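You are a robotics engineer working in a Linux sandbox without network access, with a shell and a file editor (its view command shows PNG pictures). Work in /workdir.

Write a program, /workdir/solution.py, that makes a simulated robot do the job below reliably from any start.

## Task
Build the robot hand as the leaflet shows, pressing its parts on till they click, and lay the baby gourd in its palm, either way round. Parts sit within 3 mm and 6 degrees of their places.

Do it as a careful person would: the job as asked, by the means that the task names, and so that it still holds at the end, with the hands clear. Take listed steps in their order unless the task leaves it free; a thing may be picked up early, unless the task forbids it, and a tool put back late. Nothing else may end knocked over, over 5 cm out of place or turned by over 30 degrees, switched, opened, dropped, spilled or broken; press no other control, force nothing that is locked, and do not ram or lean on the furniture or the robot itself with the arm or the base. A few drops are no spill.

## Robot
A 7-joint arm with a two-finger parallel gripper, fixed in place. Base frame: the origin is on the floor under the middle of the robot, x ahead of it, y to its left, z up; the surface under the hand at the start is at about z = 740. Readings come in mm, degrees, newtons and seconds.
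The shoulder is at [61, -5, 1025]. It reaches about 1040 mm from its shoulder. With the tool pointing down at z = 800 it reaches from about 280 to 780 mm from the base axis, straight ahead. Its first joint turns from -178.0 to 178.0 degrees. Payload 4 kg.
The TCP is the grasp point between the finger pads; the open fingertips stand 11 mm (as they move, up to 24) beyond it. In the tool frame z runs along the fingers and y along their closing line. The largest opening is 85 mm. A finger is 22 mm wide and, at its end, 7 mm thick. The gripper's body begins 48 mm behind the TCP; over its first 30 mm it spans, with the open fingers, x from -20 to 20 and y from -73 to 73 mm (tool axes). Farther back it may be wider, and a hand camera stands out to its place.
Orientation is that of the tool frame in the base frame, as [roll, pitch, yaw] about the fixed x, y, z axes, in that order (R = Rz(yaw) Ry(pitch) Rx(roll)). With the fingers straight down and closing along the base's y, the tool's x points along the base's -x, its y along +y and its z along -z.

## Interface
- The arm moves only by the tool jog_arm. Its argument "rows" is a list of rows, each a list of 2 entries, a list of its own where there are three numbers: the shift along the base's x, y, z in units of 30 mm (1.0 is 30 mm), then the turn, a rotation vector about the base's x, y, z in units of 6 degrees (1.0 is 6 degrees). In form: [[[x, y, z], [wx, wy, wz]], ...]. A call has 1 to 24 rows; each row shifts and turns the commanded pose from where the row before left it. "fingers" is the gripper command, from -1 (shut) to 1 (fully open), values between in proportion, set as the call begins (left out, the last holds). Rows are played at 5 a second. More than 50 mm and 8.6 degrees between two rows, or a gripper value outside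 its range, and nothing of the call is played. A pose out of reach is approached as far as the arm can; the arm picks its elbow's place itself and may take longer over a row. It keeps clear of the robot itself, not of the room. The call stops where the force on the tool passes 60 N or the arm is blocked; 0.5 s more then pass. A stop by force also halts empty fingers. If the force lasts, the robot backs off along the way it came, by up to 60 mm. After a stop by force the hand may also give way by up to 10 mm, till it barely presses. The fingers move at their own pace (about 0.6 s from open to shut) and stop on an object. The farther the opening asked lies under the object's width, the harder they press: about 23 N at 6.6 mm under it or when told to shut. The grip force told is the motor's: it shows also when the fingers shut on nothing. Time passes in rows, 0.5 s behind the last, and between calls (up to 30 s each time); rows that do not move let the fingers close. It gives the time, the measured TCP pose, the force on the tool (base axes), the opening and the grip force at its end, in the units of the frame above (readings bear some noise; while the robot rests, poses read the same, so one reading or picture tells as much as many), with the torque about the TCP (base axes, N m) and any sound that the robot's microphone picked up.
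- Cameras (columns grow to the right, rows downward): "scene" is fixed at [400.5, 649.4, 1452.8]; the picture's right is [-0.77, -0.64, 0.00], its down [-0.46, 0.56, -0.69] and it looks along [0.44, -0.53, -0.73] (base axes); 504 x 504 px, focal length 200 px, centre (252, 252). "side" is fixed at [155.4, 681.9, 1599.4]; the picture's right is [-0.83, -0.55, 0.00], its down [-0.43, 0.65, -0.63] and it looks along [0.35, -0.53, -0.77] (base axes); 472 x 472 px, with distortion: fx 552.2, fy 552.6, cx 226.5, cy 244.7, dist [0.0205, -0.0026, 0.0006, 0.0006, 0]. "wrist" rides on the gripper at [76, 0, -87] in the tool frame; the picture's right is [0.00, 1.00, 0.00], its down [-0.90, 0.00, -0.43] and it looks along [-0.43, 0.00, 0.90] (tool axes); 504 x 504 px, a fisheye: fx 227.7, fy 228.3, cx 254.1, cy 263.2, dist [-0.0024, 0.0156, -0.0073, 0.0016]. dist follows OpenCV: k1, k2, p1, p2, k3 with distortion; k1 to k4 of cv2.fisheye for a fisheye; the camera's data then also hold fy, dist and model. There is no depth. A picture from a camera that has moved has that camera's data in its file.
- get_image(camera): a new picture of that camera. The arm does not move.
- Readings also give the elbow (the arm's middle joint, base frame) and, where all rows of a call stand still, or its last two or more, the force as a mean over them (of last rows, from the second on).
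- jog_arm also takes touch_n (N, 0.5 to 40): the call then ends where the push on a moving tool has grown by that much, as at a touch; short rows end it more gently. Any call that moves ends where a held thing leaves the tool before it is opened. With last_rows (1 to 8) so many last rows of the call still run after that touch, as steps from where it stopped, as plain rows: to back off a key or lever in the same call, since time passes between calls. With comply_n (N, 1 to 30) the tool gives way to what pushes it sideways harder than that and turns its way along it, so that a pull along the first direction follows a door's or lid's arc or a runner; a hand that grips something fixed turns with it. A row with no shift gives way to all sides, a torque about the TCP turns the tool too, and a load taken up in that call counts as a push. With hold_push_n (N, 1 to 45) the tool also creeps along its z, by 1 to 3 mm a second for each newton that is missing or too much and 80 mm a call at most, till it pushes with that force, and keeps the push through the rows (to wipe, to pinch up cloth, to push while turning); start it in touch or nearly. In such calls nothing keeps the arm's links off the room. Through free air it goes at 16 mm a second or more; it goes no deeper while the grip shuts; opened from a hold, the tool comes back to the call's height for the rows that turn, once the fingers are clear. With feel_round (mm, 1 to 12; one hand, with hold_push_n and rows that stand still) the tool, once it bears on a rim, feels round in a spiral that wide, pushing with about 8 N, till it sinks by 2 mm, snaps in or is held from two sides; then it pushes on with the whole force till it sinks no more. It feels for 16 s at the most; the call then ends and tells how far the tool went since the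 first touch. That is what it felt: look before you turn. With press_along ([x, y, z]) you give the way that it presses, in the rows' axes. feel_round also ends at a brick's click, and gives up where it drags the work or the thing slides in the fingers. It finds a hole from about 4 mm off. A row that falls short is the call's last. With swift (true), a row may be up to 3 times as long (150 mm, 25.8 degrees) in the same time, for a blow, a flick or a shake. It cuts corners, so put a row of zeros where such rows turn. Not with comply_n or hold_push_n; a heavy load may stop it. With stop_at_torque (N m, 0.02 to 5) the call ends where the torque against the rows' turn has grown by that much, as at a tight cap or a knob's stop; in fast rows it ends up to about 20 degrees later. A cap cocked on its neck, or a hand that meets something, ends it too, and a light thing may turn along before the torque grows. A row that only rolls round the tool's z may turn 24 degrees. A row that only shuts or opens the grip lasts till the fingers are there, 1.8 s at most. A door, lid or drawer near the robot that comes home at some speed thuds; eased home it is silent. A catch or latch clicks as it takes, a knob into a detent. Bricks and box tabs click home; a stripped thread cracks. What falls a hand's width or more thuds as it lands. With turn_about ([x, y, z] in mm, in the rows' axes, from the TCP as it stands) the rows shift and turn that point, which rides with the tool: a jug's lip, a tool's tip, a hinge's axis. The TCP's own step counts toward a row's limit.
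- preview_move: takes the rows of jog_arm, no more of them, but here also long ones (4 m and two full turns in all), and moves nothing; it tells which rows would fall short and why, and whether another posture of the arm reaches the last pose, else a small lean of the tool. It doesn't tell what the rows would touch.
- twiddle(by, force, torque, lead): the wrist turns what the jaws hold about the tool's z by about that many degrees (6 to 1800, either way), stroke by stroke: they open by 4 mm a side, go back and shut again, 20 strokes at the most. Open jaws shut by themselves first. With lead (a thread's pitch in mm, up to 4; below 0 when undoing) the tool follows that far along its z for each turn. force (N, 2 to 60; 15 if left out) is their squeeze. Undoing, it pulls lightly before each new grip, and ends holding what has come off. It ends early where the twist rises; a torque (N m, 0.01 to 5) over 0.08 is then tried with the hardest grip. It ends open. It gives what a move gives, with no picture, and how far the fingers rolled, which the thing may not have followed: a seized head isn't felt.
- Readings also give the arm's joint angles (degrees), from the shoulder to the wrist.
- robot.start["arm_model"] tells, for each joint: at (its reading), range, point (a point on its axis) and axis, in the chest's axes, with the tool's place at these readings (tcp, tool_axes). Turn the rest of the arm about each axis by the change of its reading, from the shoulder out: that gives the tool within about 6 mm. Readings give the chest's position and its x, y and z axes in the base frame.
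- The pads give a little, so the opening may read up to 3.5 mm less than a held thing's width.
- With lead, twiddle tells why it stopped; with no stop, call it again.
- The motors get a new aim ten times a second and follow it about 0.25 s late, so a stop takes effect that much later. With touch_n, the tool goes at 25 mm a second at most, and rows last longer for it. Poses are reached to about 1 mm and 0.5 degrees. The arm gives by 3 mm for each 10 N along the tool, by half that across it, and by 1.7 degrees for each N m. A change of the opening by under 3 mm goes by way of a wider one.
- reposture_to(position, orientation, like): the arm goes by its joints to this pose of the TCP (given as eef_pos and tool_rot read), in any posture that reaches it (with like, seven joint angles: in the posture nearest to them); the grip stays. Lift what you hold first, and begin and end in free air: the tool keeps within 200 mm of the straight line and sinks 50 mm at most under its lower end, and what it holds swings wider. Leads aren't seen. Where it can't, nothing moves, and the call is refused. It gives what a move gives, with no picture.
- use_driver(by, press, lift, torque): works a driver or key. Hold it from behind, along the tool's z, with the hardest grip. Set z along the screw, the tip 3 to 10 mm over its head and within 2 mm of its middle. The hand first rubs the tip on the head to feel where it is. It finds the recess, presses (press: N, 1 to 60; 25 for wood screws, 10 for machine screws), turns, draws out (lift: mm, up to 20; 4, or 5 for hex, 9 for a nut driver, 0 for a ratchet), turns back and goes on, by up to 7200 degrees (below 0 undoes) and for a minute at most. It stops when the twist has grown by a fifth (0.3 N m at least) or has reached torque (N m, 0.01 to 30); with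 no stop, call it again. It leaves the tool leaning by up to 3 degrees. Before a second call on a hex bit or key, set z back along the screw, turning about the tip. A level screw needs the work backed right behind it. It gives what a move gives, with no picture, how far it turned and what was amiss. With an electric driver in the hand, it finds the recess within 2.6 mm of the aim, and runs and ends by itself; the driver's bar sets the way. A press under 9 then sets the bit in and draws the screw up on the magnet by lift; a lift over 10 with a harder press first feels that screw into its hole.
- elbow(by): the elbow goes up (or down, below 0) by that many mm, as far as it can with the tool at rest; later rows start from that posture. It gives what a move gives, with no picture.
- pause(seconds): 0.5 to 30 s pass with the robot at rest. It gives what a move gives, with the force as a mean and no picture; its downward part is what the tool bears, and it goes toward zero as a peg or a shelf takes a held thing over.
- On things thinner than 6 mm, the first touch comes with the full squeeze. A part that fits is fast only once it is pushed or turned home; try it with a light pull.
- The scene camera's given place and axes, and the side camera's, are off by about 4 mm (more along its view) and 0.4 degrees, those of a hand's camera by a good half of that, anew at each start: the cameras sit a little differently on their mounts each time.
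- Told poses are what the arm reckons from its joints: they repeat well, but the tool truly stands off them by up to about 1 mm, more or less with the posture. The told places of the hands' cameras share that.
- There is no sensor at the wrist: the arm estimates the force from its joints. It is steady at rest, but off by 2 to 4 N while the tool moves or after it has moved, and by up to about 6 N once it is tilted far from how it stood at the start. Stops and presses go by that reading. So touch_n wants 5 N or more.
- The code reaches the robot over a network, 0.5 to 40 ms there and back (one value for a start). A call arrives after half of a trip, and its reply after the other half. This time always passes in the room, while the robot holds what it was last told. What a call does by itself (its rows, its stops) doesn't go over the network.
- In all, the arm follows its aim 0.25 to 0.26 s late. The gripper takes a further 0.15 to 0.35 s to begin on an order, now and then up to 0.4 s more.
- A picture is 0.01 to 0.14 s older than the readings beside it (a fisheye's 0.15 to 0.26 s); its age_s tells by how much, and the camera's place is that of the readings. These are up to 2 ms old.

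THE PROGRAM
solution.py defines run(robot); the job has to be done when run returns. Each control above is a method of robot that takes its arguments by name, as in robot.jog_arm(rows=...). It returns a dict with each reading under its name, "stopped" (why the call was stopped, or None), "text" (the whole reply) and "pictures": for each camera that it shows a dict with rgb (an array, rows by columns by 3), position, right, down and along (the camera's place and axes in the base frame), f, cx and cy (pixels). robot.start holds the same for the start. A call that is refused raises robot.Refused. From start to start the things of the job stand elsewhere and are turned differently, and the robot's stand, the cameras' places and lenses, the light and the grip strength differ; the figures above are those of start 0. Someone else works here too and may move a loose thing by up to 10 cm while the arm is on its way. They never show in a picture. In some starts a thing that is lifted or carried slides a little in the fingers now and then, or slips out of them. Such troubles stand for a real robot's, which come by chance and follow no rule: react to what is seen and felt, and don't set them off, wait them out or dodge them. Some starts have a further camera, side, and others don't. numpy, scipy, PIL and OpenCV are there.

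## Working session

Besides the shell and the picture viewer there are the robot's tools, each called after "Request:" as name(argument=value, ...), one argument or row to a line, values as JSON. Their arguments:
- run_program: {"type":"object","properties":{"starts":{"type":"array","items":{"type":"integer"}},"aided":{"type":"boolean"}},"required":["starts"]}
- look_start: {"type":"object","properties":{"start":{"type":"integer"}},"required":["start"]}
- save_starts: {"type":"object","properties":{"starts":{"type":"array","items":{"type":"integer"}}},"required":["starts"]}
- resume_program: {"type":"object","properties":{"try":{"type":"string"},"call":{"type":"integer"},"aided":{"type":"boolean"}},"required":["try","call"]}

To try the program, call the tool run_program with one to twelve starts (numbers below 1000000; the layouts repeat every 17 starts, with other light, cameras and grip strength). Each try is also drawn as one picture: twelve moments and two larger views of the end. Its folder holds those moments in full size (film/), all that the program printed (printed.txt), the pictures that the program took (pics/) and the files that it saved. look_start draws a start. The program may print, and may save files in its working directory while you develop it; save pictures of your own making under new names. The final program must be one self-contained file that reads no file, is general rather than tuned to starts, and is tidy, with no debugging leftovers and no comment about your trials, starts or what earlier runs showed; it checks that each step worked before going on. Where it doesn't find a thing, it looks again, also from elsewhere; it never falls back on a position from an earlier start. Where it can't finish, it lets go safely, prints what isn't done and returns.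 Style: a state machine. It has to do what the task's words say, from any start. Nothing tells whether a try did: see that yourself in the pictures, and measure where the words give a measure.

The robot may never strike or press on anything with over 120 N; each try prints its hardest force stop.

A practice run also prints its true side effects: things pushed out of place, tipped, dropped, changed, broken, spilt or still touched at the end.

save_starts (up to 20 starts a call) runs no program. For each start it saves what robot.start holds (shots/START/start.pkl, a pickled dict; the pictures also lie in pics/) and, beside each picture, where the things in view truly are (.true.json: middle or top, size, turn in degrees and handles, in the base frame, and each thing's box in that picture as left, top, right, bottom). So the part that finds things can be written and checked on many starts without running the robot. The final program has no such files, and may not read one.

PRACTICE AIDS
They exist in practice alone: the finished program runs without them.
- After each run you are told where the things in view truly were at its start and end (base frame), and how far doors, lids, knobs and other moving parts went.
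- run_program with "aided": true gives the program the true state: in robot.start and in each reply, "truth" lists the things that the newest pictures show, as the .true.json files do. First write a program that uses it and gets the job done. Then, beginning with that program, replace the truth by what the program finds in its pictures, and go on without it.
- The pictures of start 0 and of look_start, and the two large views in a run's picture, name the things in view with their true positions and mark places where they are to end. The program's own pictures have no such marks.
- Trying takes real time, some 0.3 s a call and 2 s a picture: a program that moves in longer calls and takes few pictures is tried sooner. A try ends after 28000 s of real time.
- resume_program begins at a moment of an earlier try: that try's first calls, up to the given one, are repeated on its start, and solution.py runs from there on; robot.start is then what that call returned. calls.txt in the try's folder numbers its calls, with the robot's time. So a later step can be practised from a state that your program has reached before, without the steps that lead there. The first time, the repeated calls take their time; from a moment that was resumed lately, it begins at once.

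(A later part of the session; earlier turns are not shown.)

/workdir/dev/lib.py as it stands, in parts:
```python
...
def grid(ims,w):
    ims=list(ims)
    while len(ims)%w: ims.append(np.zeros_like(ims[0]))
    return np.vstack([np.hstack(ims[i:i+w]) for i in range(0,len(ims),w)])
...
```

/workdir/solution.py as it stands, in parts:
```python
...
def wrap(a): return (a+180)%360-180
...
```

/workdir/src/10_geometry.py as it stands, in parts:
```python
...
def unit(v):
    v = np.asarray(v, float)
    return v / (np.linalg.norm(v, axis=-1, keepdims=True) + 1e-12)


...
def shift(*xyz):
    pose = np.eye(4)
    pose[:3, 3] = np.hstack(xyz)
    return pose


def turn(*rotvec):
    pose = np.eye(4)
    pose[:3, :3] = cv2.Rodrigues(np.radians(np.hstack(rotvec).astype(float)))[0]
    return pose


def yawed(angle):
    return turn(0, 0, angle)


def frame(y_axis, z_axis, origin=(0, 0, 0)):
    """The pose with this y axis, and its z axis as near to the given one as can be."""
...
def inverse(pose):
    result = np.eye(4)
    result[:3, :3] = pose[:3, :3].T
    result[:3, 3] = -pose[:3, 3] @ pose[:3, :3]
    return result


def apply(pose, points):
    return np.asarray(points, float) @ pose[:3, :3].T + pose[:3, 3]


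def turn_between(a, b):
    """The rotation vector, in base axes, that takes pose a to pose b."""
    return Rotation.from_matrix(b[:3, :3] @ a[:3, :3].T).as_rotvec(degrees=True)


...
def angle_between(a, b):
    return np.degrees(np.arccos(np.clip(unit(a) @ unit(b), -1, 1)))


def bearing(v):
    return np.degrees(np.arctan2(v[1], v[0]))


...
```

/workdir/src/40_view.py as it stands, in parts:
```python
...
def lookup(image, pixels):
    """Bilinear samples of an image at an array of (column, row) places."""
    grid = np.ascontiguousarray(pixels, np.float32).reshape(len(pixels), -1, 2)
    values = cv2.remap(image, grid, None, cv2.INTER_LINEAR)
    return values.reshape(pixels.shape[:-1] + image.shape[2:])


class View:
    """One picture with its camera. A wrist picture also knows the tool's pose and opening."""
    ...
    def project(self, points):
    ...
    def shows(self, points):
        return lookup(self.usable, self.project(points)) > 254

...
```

```bash
cd /workdir && cat > src/70_reach.py <<'E'
# ---------------------------------------------------------------------------
# What the arm can reach, and ways between tool poses
# ---------------------------------------------------------------------------

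SHOULDER = np.array([60.0, 0.0, 1025.0])
UPPER_ARM, FOREARM, WRIST_TO_TCP = 421.0, 314.4, 309.5
SHORTEST_SPAN, LONGEST_SPAN = 248.0, 724.0
FINGERS_DOWN = frame([0, -1, 0], -UP)


def wrist_of(pose):
    return apply(pose, [0, 0, -WRIST_TO_TCP]) - SHOULDER


def wrist_angles(pose):
    """With the elbow up: the wrist's bend downward, its whole bend, and the last joint's angle."""
    wrist = wrist_of(pose)
    span, outward = np.linalg.norm(wrist), unit(wrist * (1, 1, 0))
    corner = np.arccos(np.clip((span ** 2 + FOREARM ** 2 - UPPER_ARM ** 2) / (2 * span * FOREARM), -1, 1))
    pitch = np.arcsin(wrist[2] / span) - corner
    forearm = np.cos(pitch) * outward + np.sin(pitch) * UP
    left = np.array([-outward[1], outward[0], 0])
    hinge = np.cross(forearm, pose[:3, 2])
    downward = np.degrees(np.arctan2(hinge @ left, forearm @ pose[:3, 2]))
    hinge = hinge + 0.1 * left
    spin = np.degrees(np.arctan2(hinge @ pose[:3, 0], -hinge @ pose[:3, 1]))
    return downward, angle_between(forearm, pose[:3, 2]), spin


def strain(pose):
    """How awkward a tool pose is for the arm: 0 at ease, infinite out of reach."""
    span = np.linalg.norm(wrist_of(pose))
    if not SHORTEST_SPAN < span < LONGEST_SPAN:
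        return np.inf
    downward, bend, spin = wrist_angles(pose)
    if downward < 3 or bend > 112 or abs(spin) > 160:
        return np.inf
    return (max(0, span - 690) / 30 + max(0, 25 - bend) / 15 + max(0, bend - 100) / 12
            + max(0, abs(spin) - 110) / 50)


def drawn_in(pose):
    """The pose, moved toward the shoulder as far as it takes to be within the arm's length."""
    wrist = wrist_of(pose)
    excess = np.hypot(*wrist[:2]) - np.sqrt(max(0, (LONGEST_SPAN - 1) ** 2 - wrist[2] ** 2))
    return shift(-max(0, excess) * unit(wrist[:2]), 0) @ pose


def from_polar(azimuth, radius, height, twist=0.0, lean_x=0.0, lean_y=0.0):
    return (shift(SHOULDER[:2], 0) @ yawed(azimuth) @ shift(radius, 0, height)
            @ turn(lean_x, lean_y, 0) @ yawed(twist) @ FINGERS_DOWN)


def to_polar(pose, spin):
    """Numbers that can be blended without winding the last joint, now at spin, past its stop."""
    offset = pose[:3, 3] - SHOULDER
    local = yawed(-bearing(offset)) @ pose @ inverse(FINGERS_DOWN)
    quaternion = Rotation.from_matrix(local[:3, :3]).as_quat()
    twist = spin + wrap(2 * np.degrees(np.arctan2(quaternion[2], quaternion[3])) - spin)
    lean = turn_between(yawed(twist), local)
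    return np.array([bearing(offset), np.hypot(*offset[:2]), pose[2, 3], twist, *lean[:2]])


def route(start, spin, goal, is_clear):
    """Poses from start to goal that swing round the shoulder, raised till all are clear."""
    a, b = to_polar(start, spin), to_polar(goal, wrist_angles(goal)[2])
    change = b - a
    arc = np.radians(abs(change[0])) * max(a[1], b[1])
    turning = np.hypot(change[0] + change[3], np.hypot(*change[4:]))
    count = 2 + int(max(np.linalg.norm([arc, *change[1:3]]) / 38, turning / 7.5))
    stations = np.linspace(a, b, count)
    progress = np.linspace(0, 1, count)
    inner = np.max([a[1] - 0.6 * arc * progress, b[1] - 0.6 * arc * (1 - progress), np.full(count, 560)], 0)
    stations[:, 1] = np.minimum(stations[:, 1], inner)
    poses, unchecked = np.zeros((count, 4, 4)), np.ones(count, bool)
    for _ in range(40):
        blocked = np.zeros(count, bool)
        for i in np.flatnonzero(unchecked):
            poses[i] = drawn_in(from_polar(*stations[i]))
            blocked[i] = not is_clear(poses[i])
        if not blocked.any():
            break
        heights = stations[:, 2] + 10 * ndimage.binary_dilation(blocked)
        heights = np.minimum(np.maximum.accumulate(heights), np.maximum.accumulate(heights[::-1])[::-1])
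        unchecked, stations[:, 2] = heights > stations[:, 2], heights
    return [*poses, goal]


E
cat > src/72_arm.py <<'E'
# ---------------------------------------------------------------------------
# Driving the arm
# ---------------------------------------------------------------------------

ROW_SHIFT, ROW_TURN, ROWS_PER_CALL = 30.0, 6.0, 24
STILL = [[0.0, 0.0, 0.0], [0.0, 0.0, 0.0]]
HIGH_Z = 1130.0


class Setback(Exception):
    """A step did not go as planned."""


class Arm:
    def __init__(self, robot):
        self.robot, self.reading = robot, robot.start
        self.mount = CAMERA_MOUNT

    @property
    def pose(self):
        pose = shift(self.reading["eef_pos"])
        pose[:3, :3] = Rotation.from_euler("xyz", self.reading["tool_rot"], degrees=True).as_matrix()
        return pose

    @property
    def opening(self):
        return float(np.clip(self.reading["grip_width"], 0, FULL_OPENING))

    @property
    def force(self):
        return np.array(self.reading["ft_force"], float)

    @property
    def spin(self):
        return self.reading["joint angles"][6]

    def jog(self, rows, opening=None, **options):
        """Plays the rows; tells whether they ran to their end."""
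        if opening is not None:
            options["fingers"] = float(np.clip(2 * opening / FULL_OPENING - 1, -1, 1))
        for first in range(0, len(rows), ROWS_PER_CALL):
            self.reading = self.robot.jog_arm(rows=rows[first:first + ROWS_PER_CALL], **options)
            if self.reading["stopped"]:
                return False
        return True

    def follow(self, poses, speed=230.0, rest=0, **options):
        """Goes through the poses on straight lines (mm a second), then rests for so many rows."""
        rows = []
        for a, b in zip([self.pose, *poses], poses):
            step, rotation = b[:3, 3] - a[:3, 3], turn_between(a, b)
            count = int(np.ceil(max(np.linalg.norm(step) * 5 / speed, np.linalg.norm(rotation) / 8.5) - 1e-4))
            rows += [[(step / count / ROW_SHIFT).tolist(), (rotation / count / ROW_TURN).tolist()]
                     for _ in range(count)]
        return self.jog(rows + [STILL] * rest, **options)

    def rise_to_ready(self):
        """Goes high above the table and takes the elbow-up posture that the plans count on."""
        pose = self.pose
        self.follow([drawn_in(shift(0, 0, HIGH_Z - pose[2, 3]) @ pose)])
        azimuth = bearing(pose[:3, 3] - SHOULDER)
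        ready = from_polar(azimuth, 430, HIGH_Z)
        self.reading = self.robot.reposture_to(
            position=ready[:3, 3].tolist(),
            orientation=Rotation.from_matrix(ready[:3, :3]).as_euler("xyz", degrees=True).tolist(),
            like=[float(azimuth), 18, 0, 72, 0, 90, 0])

    def look(self):
        """A wrist picture; the arm has to be at rest."""
        picture = self.robot.get_image(camera="wrist")["pictures"]["wrist"]
        return View(picture, self.pose, self.opening, self.mount)


E
cat > dev/collect.py <<'E'
import pickle,time
def run(robot):
    arm=Arm(robot); out=[]; t0=time.time()
    def shot(name):
        r=robot.get_image(camera='wrist'); out.append(dict(name=name,picture=r['pictures']['wrist'],tool=arm.pose,opening=arm.opening,truth=r.get('truth'),joints=arm.reading['joint angles']))
    def go(T):
        ok=arm.follow(route(arm.pose,arm.spin,T,lambda p:True),rest=2)
        print(ok,np.round(gap(arm.pose,T),1),arm.reading['time'],arm.reading['joint angles'],np.round(wrist_angles(T)),round(time.time()-t0))
    print(arm.reading['joint angles'])
    arm.rise_to_ready(); print(arm.reading['text'])
    for az in (-50,0,50): go(from_polar(az,470,HIGH_Z,0,0,-15)); shot('over')
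    k=0
    for r,n in ((330,5),(500,7),(660,9)):
        k+=1
        for az in np.linspace(-68,68,n)[::(-1)**k]:
            go(from_polar(az,r,900,0,0,-10*(k==3))); shot('survey')
    st=[t for o in out for t in (o['truth']['things'] if isinstance(o['truth'],dict) else o['truth']) if 'stand' in t['name']][0]
    c=np.array(st['centre'])-SHOULDER
    for tw,z in ((135,930),(45,860),(-45,930),(-135,860)):
        go(from_polar(bearing(c),np.hypot(*c[:2]),z,tw)@shift(-55,0,0)); shot('stand')
    pickle.dump(dict(out=out,start=robot.start),open('out.pkl','wb'))
E
cat src/*.py dev/collect.py > solution.py
```

```text
(no output)
```

Request:
run_program(
  starts=[4,9],
  aided=true,
)

```text
start 4: the program ran to its end; ended at 81 s after 59 calls; force stops 0; side effects: none; picture: runs/010_start4/film.png
truly, at the start (base frame, mm): robot hand stand middle [524.0, -99.0, 772.0], turned -101.0 degrees; palm pad middle [701.0, -574.0, 751.0], turned -37.0 degrees; baby gourd middle [448.0, -316.0, 772.0], turned -90.0 degrees; driver board middle [582.0, -278.0, 757.0], turned 85.0 degrees; palm cover middle [349.0, -217.0, 749.0], turned 168.0 degrees; finger motor middle [687.0, 285.0, 756.0], turned -3.0 degrees; finger lower link middle [490.0, 254.0, 765.0], turned 77.0 degrees; finger upper link middle [388.0, 47.0, 752.0], turned 12.0 degrees; finger tip middle [744.0, 324.0, 756.0], turned -17.0 degrees; finger motor middle [358.0, 310.0, 756.0], turned 114.0 degrees; finger lower link middle [528.0, 410.0, 756.0], turned -5.0 degrees; finger upper link middle [728.0, 102.0, 755.0], turned -94.0 degrees; finger tip middle [675.0, -46.0, 756.0], turned 86.0 degrees; finger motor middle [368.0, -2.0, 756.0], turned 102.0 degrees; finger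 lower link middle [634.0, 195.0, 761.0], turned 87.0 degrees; finger upper link middle [341.0, 167.0, 755.0], turned -82.0 degrees
truly, at the end (base frame, mm): robot hand stand middle [524.0, -99.0, 772.0], turned -101.0 degrees; palm pad middle [701.0, -574.0, 751.0], turned -37.0 degrees; baby gourd middle [448.0, -316.0, 772.0], turned -90.0 degrees; driver board middle [582.0, -278.0, 757.0], turned 85.0 degrees; palm cover middle [349.0, -217.0, 749.0], turned 168.0 degrees; finger motor middle [687.0, 285.0, 756.0], turned -3.0 degrees; finger lower link middle [490.0, 254.0, 765.0], turned 77.0 degrees; finger upper link middle [388.0, 47.0, 752.0], turned 12.0 degrees; finger tip middle [744.0, 324.0, 756.0], turned -17.0 degrees; finger motor middle [358.0, 310.0, 756.0], turned 114.0 degrees; finger lower link middle [528.0, 410.0, 756.0], turned -5.0 degrees; finger upper link middle [728.0, 102.0, 755.0], turned -94.0 degrees; finger tip middle [675.0, -46.0, 756.0], turned 86.0 degrees; finger motor middle [368.0, -2.0, 756.0], turned 102.0 degrees; finger lower link middle [634.0, 195.0, 761.0], turned 87.0 degrees; finger upper link middle [341.0, 167.0, 755.0], turned -82.0 degrees
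: [-0.3, 0.53, 0.15]
grip_width: 85.3
grip_force: 0.0
joint angles: [-3.6, 15.8, 2.4, 72.4, -0.7, 91.7, 1.1]
elbow: [174.0, -12.9, 1430.2]
chest position: [0.0, -0.1, 1024.8]
chest axes: [[1.0, 0.0, 0.0], [0.0, 1.0, 0.0], [0.0, 0.0, 1.0]]
True [0.7 0.1] 11.8 [-32.5, 10.4, 22.1, 82.0, -5.0, 73.4, 4.4] [73. 73. -0.] 7
True [1.1 0.1] 15.0 [-1.0, 10.3, -0.8, 81.5, 0.0, 73.3, 0.1] [73. 73.  0.] 10
True [0.9 0.4] 18.2 [31.9, 12.0, -23.3, 80.4, 6.3, 73.9, -5.3] [73. 73.  0.] 12
True [0.6 0.4] 20.9 [42.0, 17.6, -31.6, 119.6, 12.5, 45.7, -13.3] [45. 45. -0.] 15
True [0.8 0.4] 23.1 [19.3, 16.2, -18.2, 119.3, 7.4, 45.8, -8.1] [45. 45. -0.] 18
True [0.8 0.4] 25.3 [-4.2, 14.7, -4.4, 120.3, 1.2, 44.7, -0.7] [45. 45.  0.] 20
True [0.5 0.4] 27.5 [-25.4, 14.7, 10.3, 120.3, -3.1, 45.4, 3.6] [45. 45.  0.] 22
True [0.9 0.3] 29.6 [-48.6, 15.3, 24.4, 120.9, -9.2, 45.5, 10.7] [45. 45.  0.] 25
True [1.2 0.4] 31.6 [-53.7, 34.7, 22.8, 88.5, -14.4, 59.9, 12.1] [58. 58.  0.] 28
True [0.8 0.2] 33.8 [-35.5, 33.7, 15.9, 89.1, -10.3, 58.4, 8.9] [58. 58. -0.] 31
True [0.7 0.3] 36.0 [-17.2, 33.5, 9.1, 88.7, -6.0, 58.1, 5.0] [58. 58.  0.] 34
True [0.6 0.4] 38.1 [1.3, 33.7, 2.2, 87.8, -1.3, 58.7, 1.4] [58. 58.  0.] 37
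True [0.5 0.1] 40.3 [19.5, 33.7, -4.6, 88.2, 3.0, 58.1, -2.3] [58. 58. -0.] 40
True [0.6 0.2] 42.5 [38.1, 34.4, -11.2, 87.8, 7.3, 58.5, -6.0] [58. 58.  0.] 42
True [0.5 0.2] 44.6 [56.8, 35.1, -17.8, 87.6, 11.6, 59.1, -9.3] [58. 58. -0.] 44
True [0.5 0.3] 46.6 [60.6, 48.6, -16.0, 61.9, 13.9, 61.0, -7.8] [60. 60. -0.] 46
True [0.8 0.3] 48.8 [45.5, 48.2, -12.0, 61.7, 10.8, 61.2, -6.4] [60. 60.  0.] 48
True [0.9 0.4] 51.0 [29.8, 47.9, -8.7, 61.9, 7.3, 60.8, -3.7] [60. 60.  0.] 50
True [0.4 0.2] 53.2 [14.7, 47.4, -4.7, 62.3, 4.1, 60.2, -2.2] [60. 60. -0.] 52
True [0.5 0.3] 55.3 [-0.3, 47.5, -0.6, 61.9, 0.8, 60.6, -0.6] [60. 60.  0.] 54
True [0.7 0.2] 57.5 [-15.8, 47.4, 2.9, 62.1, -2.8, 60.7, 1.7] [60. 60.  0.] 56
True [0.3 0.3] 59.7 [-30.9, 47.3, 6.8, 62.3, -5.8, 60.6, 3.7] [60. 60. -0.] 58
True [0.3 0.4] 61.8 [-46.4, 47.6, 10.5, 61.9, -9.4, 61.5, 5.6] [60. 60. -0.] 61
True [0.6 0.3] 64.0 [-61.3, 47.4, 14.5, 62.9, -12.5, 60.7, 7.5] [60. 60.  0.] 63
True [1.2 0.3] 70.7 [-36.5, 38.1, -35.0, 81.8, 22.8, 66.9, 121.7] [ 64.  64. 139.] 69
True [0.4 0.3] 74.3 [-25.1, 31.0, -10.9, 103.4, 7.4, 46.4, 43.5] [46. 46. 50.] 72
True [0.7 0.3] 77.7 [1.5, 24.2, 11.9, 98.5, -5.4, 58.0, -44.8] [ 57.  57. -50.] 74
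True [0.7 0.1] 81.3 [11.8, 41.1, 32.8, 88.7, -24.8, 57.6, -119.1] [  54.   54. -139.] 78

start 9: the program ran to its end; ended at 81 s after 59 calls; force stops 0; side effects: none; picture: runs/010_start9/film.png
truly, at the start (base frame, mm): robot hand stand middle [664.0, -47.0, 772.0], turned 1.0 degrees; palm pad middle [495.0, -454.0, 757.0], turned -1.0 degrees; baby gourd middle [548.0, -266.0, 772.0], turned -90.0 degrees; driver board middle [469.0, -103.0, 748.0], turned -116.0 degrees; palm cover middle [458.0, -248.0, 749.0], turned -44.0 degrees; finger motor middle [819.0, 240.0, 756.0], turned -82.0 degrees; finger lower link middle [615.0, 289.0, 765.0], turned -148.0 degrees; finger upper link middle [580.0, 184.0, 764.0], turned 116.0 degrees; finger tip middle [803.0, 96.0, 756.0], turned -163.0 degrees; finger motor middle [429.0, 246.0, 752.0], turned -22.0 degrees; finger lower link middle [461.0, -20.0, 756.0], turned -173.0 degrees; finger upper link middle [468.0, 177.0, 764.0], turned -121.0 degrees; finger tip middle [457.0, 32.0, 756.0], turned -49.0 degrees; finger motor middle [632.0, 128.0, 765.0], turned -178.0 degrees; finger lower link middle [512.0, 335.0, 765.0], turned 41.0 degrees; finger upper link middle [750.0, 201.0, 755.0], turned 98.0 degrees
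truly, at the end (base frame, mm): robot hand stand middle [664.0, -47.0, 772.0], turned 1.0 degrees; palm pad middle [495.0, -454.0, 757.0], turned -1.0 degrees; baby gourd middle [548.0, -266.0, 772.0], turned -90.0 degrees; driver board middle [469.0, -103.0, 748.0], turned -116.0 degrees; palm cover middle [458.0, -248.0, 749.0], turned -44.0 degrees; finger motor middle [819.0, 240.0, 756.0], turned -82.0 degrees; finger lower link middle [615.0, 289.0, 765.0], turned -148.0 degrees; finger upper link middle [580.0, 184.0, 764.0], turned 116.0 degrees; finger tip middle [803.0, 96.0, 756.0], turned -163.0 degrees; finger motor middle [429.0, 246.0, 752.0], turned -22.0 degrees; finger lower link middle [461.0, -20.0, 756.0], turned -173.0 degrees; finger upper link middle [468.0, 177.0, 764.0], turned -121.0 degrees; finger tip middle [457.0, 32.0, 756.0], turned -49.0 degrees; finger motor middle [632.0, 128.0, 765.0], turned -178.0 degrees; finger lower link middle [512.0, 335.0, 765.0], turned 41.0 degrees; finger upper link middle [750.0, 201.0, 755.0], turned 98.0 degrees
.28, -0.08, 0.05]
grip_width: 85.2
grip_force: 0.1
joint angles: [-23.0, 15.9, 1.0, 72.3, -0.2, 91.8, 0.3]
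elbow: [164.1, -50.0, 1428.9]
chest position: [-0.1, -0.0, 1024.9]
chest axes: [[1.0, 0.0, 0.0], [0.0, 1.0, 0.0], [0.0, 0.0, 1.0]]
True [0.4 0.2] 11.1 [-40.0, 10.2, 13.0, 81.8, -3.2, 73.3, 3.2] [73. 73. -0.] 6
True [0.3 0.5] 14.2 [-7.1, 10.9, -9.0, 80.8, 2.5, 73.6, -2.2] [73. 73.  0.] 8
True [0.6 0.4] 17.4 [23.7, 12.7, -33.5, 81.0, 8.5, 73.3, -7.0] [73. 73.  0.] 11
True [0.5 0.4] 20.2 [38.4, 19.0, -37.1, 119.0, 15.9, 47.0, -17.1] [45. 45. -0.] 14
True [0.5 0.5] 22.4 [13.3, 16.8, -24.7, 119.5, 9.1, 45.5, -9.2] [45. 45. -0.] 16
True [0.5 0.1] 24.6 [-8.7, 15.3, -10.4, 119.9, 4.0, 45.1, -4.2] [45. 45.  0.] 19
True [0.5 0.1] 26.8 [-30.5, 14.8, 4.3, 120.2, -1.4, 45.2, 1.7] [45. 45.  0.] 21
True [0.7 0.2] 29.0 [-54.8, 14.7, 16.5, 120.8, -5.9, 45.1, 6.8] [45. 45.  0.] 24
True [1.4 0.2] 31.0 [-58.2, 34.2, 15.8, 88.3, -10.2, 59.2, 8.6] [58. 58.  0.] 26
True [1.3 0.3] 33.2 [-39.4, 33.4, 9.4, 88.8, -5.9, 58.2, 5.0] [58. 58. -0.] 29
True [0.4 0.3] 35.4 [-21.3, 33.7, 2.6, 88.1, -1.9, 58.5, 1.9] [58. 58.  0.] 32
True [0.7 0.1] 37.5 [-2.4, 33.7, -3.7, 88.2, 2.5, 58.2, -2.1] [58. 58.  0.] 35
True [0.8 0.1] 39.7 [16.2, 34.3, -10.1, 87.8, 6.7, 58.6, -5.4] [58. 58. -0.] 38
True [0.8 0.2] 41.9 [35.0, 34.8, -16.4, 87.8, 10.9, 58.7, -8.9] [58. 58.  0.] 41
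True [0.3 0.1] 44.1 [53.3, 36.0, -23.7, 87.7, 15.9, 59.6, -13.0] [58. 58. -0.] 43
True [1.  0.1] 46.2 [58.4, 49.3, -21.3, 61.4, 18.7, 62.2, -10.6] [60. 60. -0.] 45
True [0.3 0.3] 48.4 [43.0, 48.8, -17.3, 61.5, 15.0, 61.6, -8.8] [60. 60.  0.] 46
True [0.5 0.2] 50.6 [27.0, 48.4, -15.0, 61.9, 13.0, 61.0, -7.5] [60. 60.  0.] 48
True [0.2 0.3] 52.8 [12.2, 48.1, -10.7, 61.5, 9.7, 61.2, -5.4] [60. 60. -0.] 50
True [0.1 0.3] 54.9 [-3.2, 47.9, -6.7, 61.6, 5.8, 61.0, -3.5] [60. 60.  0.] 52
True [1.2 0.1] 57.1 [-18.3, 47.5, -2.6, 62.2, 2.3, 60.3, -1.1] [60. 60.  0.] 54
True [0.6 0.2] 59.3 [-34.1, 47.3, 0.0, 62.4, -0.1, 60.2, 0.2] [60. 60. -0.] 56
True [0.5 0.3] 61.5 [-49.3, 47.2, 4.2, 62.6, -3.9, 60.2, 2.4] [60. 60. -0.] 58
True [0.2 0. ] 63.7 [-64.2, 47.4, 8.5, 62.2, -7.4, 60.9, 4.5] [60. 60.  0.] 61
True [0.6 0.2] 70.8 [-19.4, 56.8, -36.6, 43.9, 30.0, 85.9, 125.6] [ 82.  82. 138.] 67
True [0.5 0.2] 74.3 [-18.1, 46.2, -18.5, 74.6, 15.3, 61.7, 38.2] [60. 60. 49.] 70
True [0.6 0.2] 77.7 [1.4, 40.2, 4.0, 69.6, -2.7, 70.2, -46.8] [ 70.  70. -49.] 72
True [1.1 0.2] 81.3 [7.4, 56.4, 22.8, 52.2, -19.7, 74.6, -128.2] [  72.   72. -138.] 75
```

```bash
ls /workdir/runs
```

```text
002_start0
003_start0
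004_start0
005_start0
006_start0
007_start0
008_start0
010_start4
010_start9
```

```bash
cd /workdir && cat >> dev/lib.py <<'E'
def load(s,run=None):
    f=sorted(glob.glob(f'/workdir/runs/{run or "01[012]"}_start{s}/out.pkl'))[-1]
    return pickle.load(open(f,'rb'))
def views_of(d,name,mount=CAMERA_MOUNT): return [View(o['picture'],o['tool'],o['opening'],mount) for o in d['out'] if o['name'] in name.split()]
def truths(d):
    seen={}
    for o in d['out']:
        t=o['truth']; t=t['things'] if isinstance(t,dict) else t
        for x in t or []: seen[(x['name'],round(x['centre'][0]/4),round(x['centre'][1]/4))]=x
    return list(seen.values())
E
cat > dev/t5.py <<'E'
exec(open('/workdir/dev/lib.py').read())
ims=[]
for s in (4,9):
    d=load(s); T=truths(d); print(len(T),[(t['name'],t['tilt']) for t in T if 'thumb' in t['name'] or t['tilt']>3], set(t['name'] for t in T))
    X,Y=np.meshgrid(np.arange(1150,150,-2.),np.arange(800,-800,-2.),indexing='ij'); G=np.stack([X,Y,X*0+745],-1)
    for n in ('over','survey'):
        vs=views_of(d,n)
        st=np.array([lookup(v.rgb[...,::-1].copy(),v.project(G)) for v in vs]); w=np.array([v.shows(G)/np.linalg.norm(G-v.eye,axis=-1) for v in vs])
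        ims.append(np.take_along_axis(st,w.argmax(0)[None,...,None],0)[0]*(w.max(0)>0)[...,None])
cv2.imwrite('v/a.png',grid(ims,2))
E
python3 dev/t5.py
```

```text
16 [('finger upper link', 90), ('finger lower link', 23)] {'finger lower link', 'finger upper link', 'palm cover', 'palm pad', 'baby gourd', 'driver board', 'robot hand stand', 'finger tip', 'finger motor'}
16 [('palm pad', 9), ('finger motor', 90)] {'finger lower link', 'finger upper link', 'palm cover', 'palm pad', 'baby gourd', 'driver board', 'robot hand stand', 'finger tip', 'finger motor'}
```

View /workdir/v/a.png

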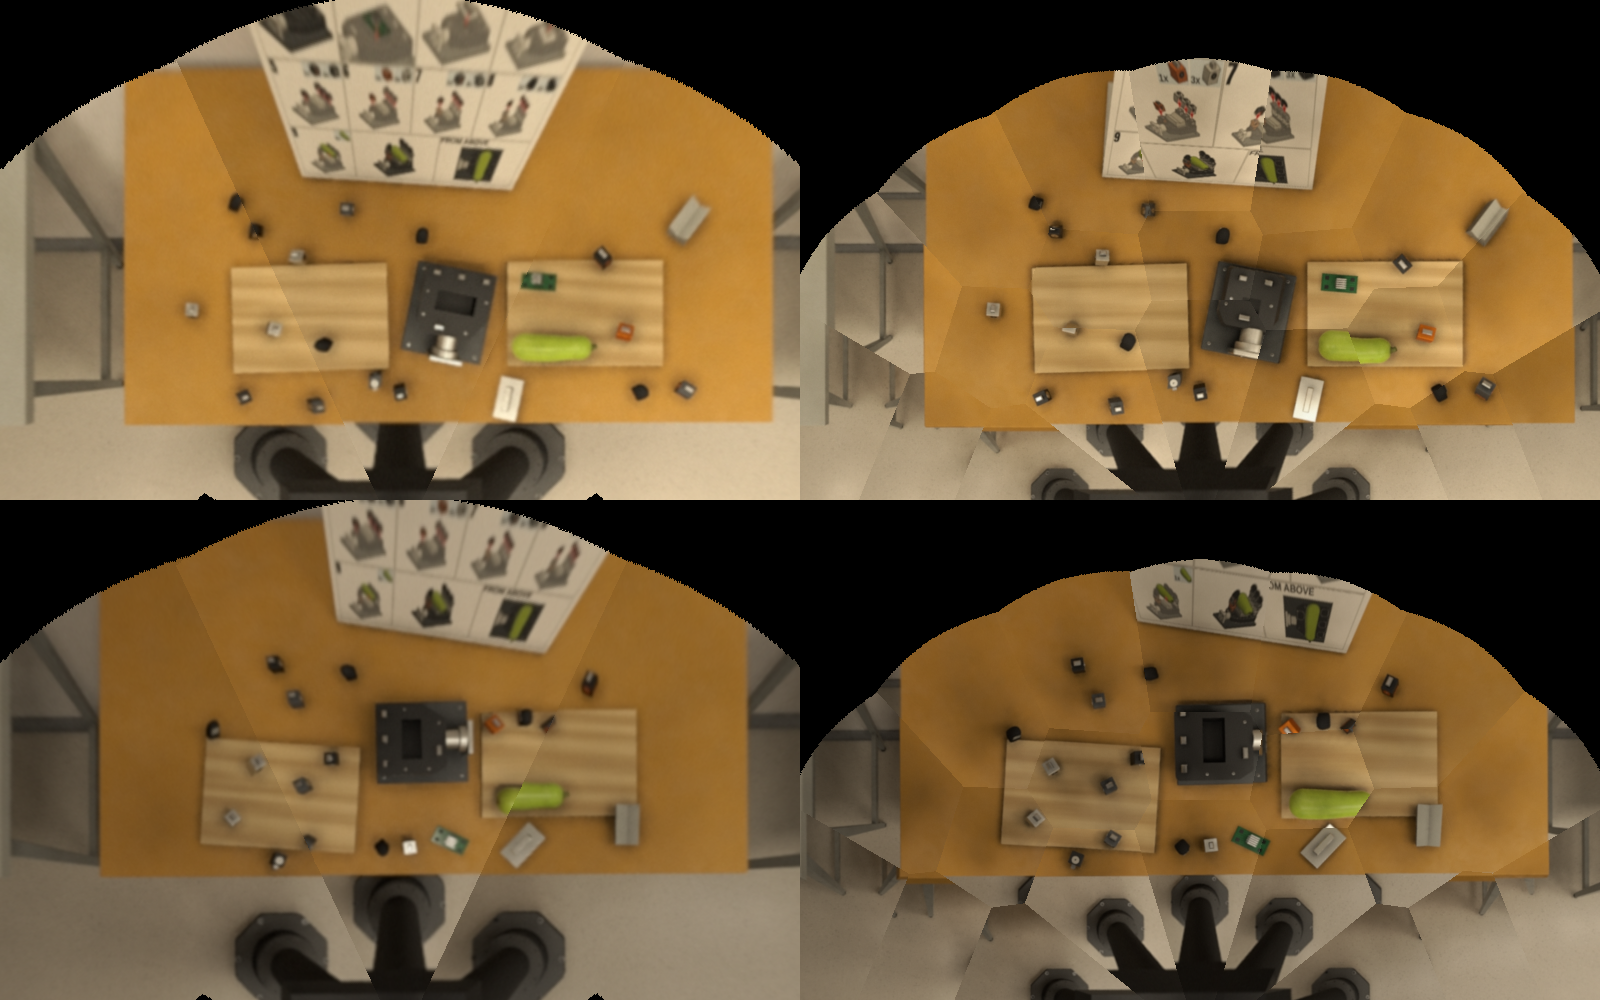

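```bash
cd /workdir && sed -i 's/^        print(ok,np.round.*/        if not ok or gap(arm.pose,T)[0]>3: print("short",arm.reading["stopped"])/; s/^    print(arm.reading\[.joint angles.\])$//; s/; print(arm.reading\[.text.\])//' dev/collect.py && cat src/*.py dev/collect.py > solution.py
```

```text
(no output)
```

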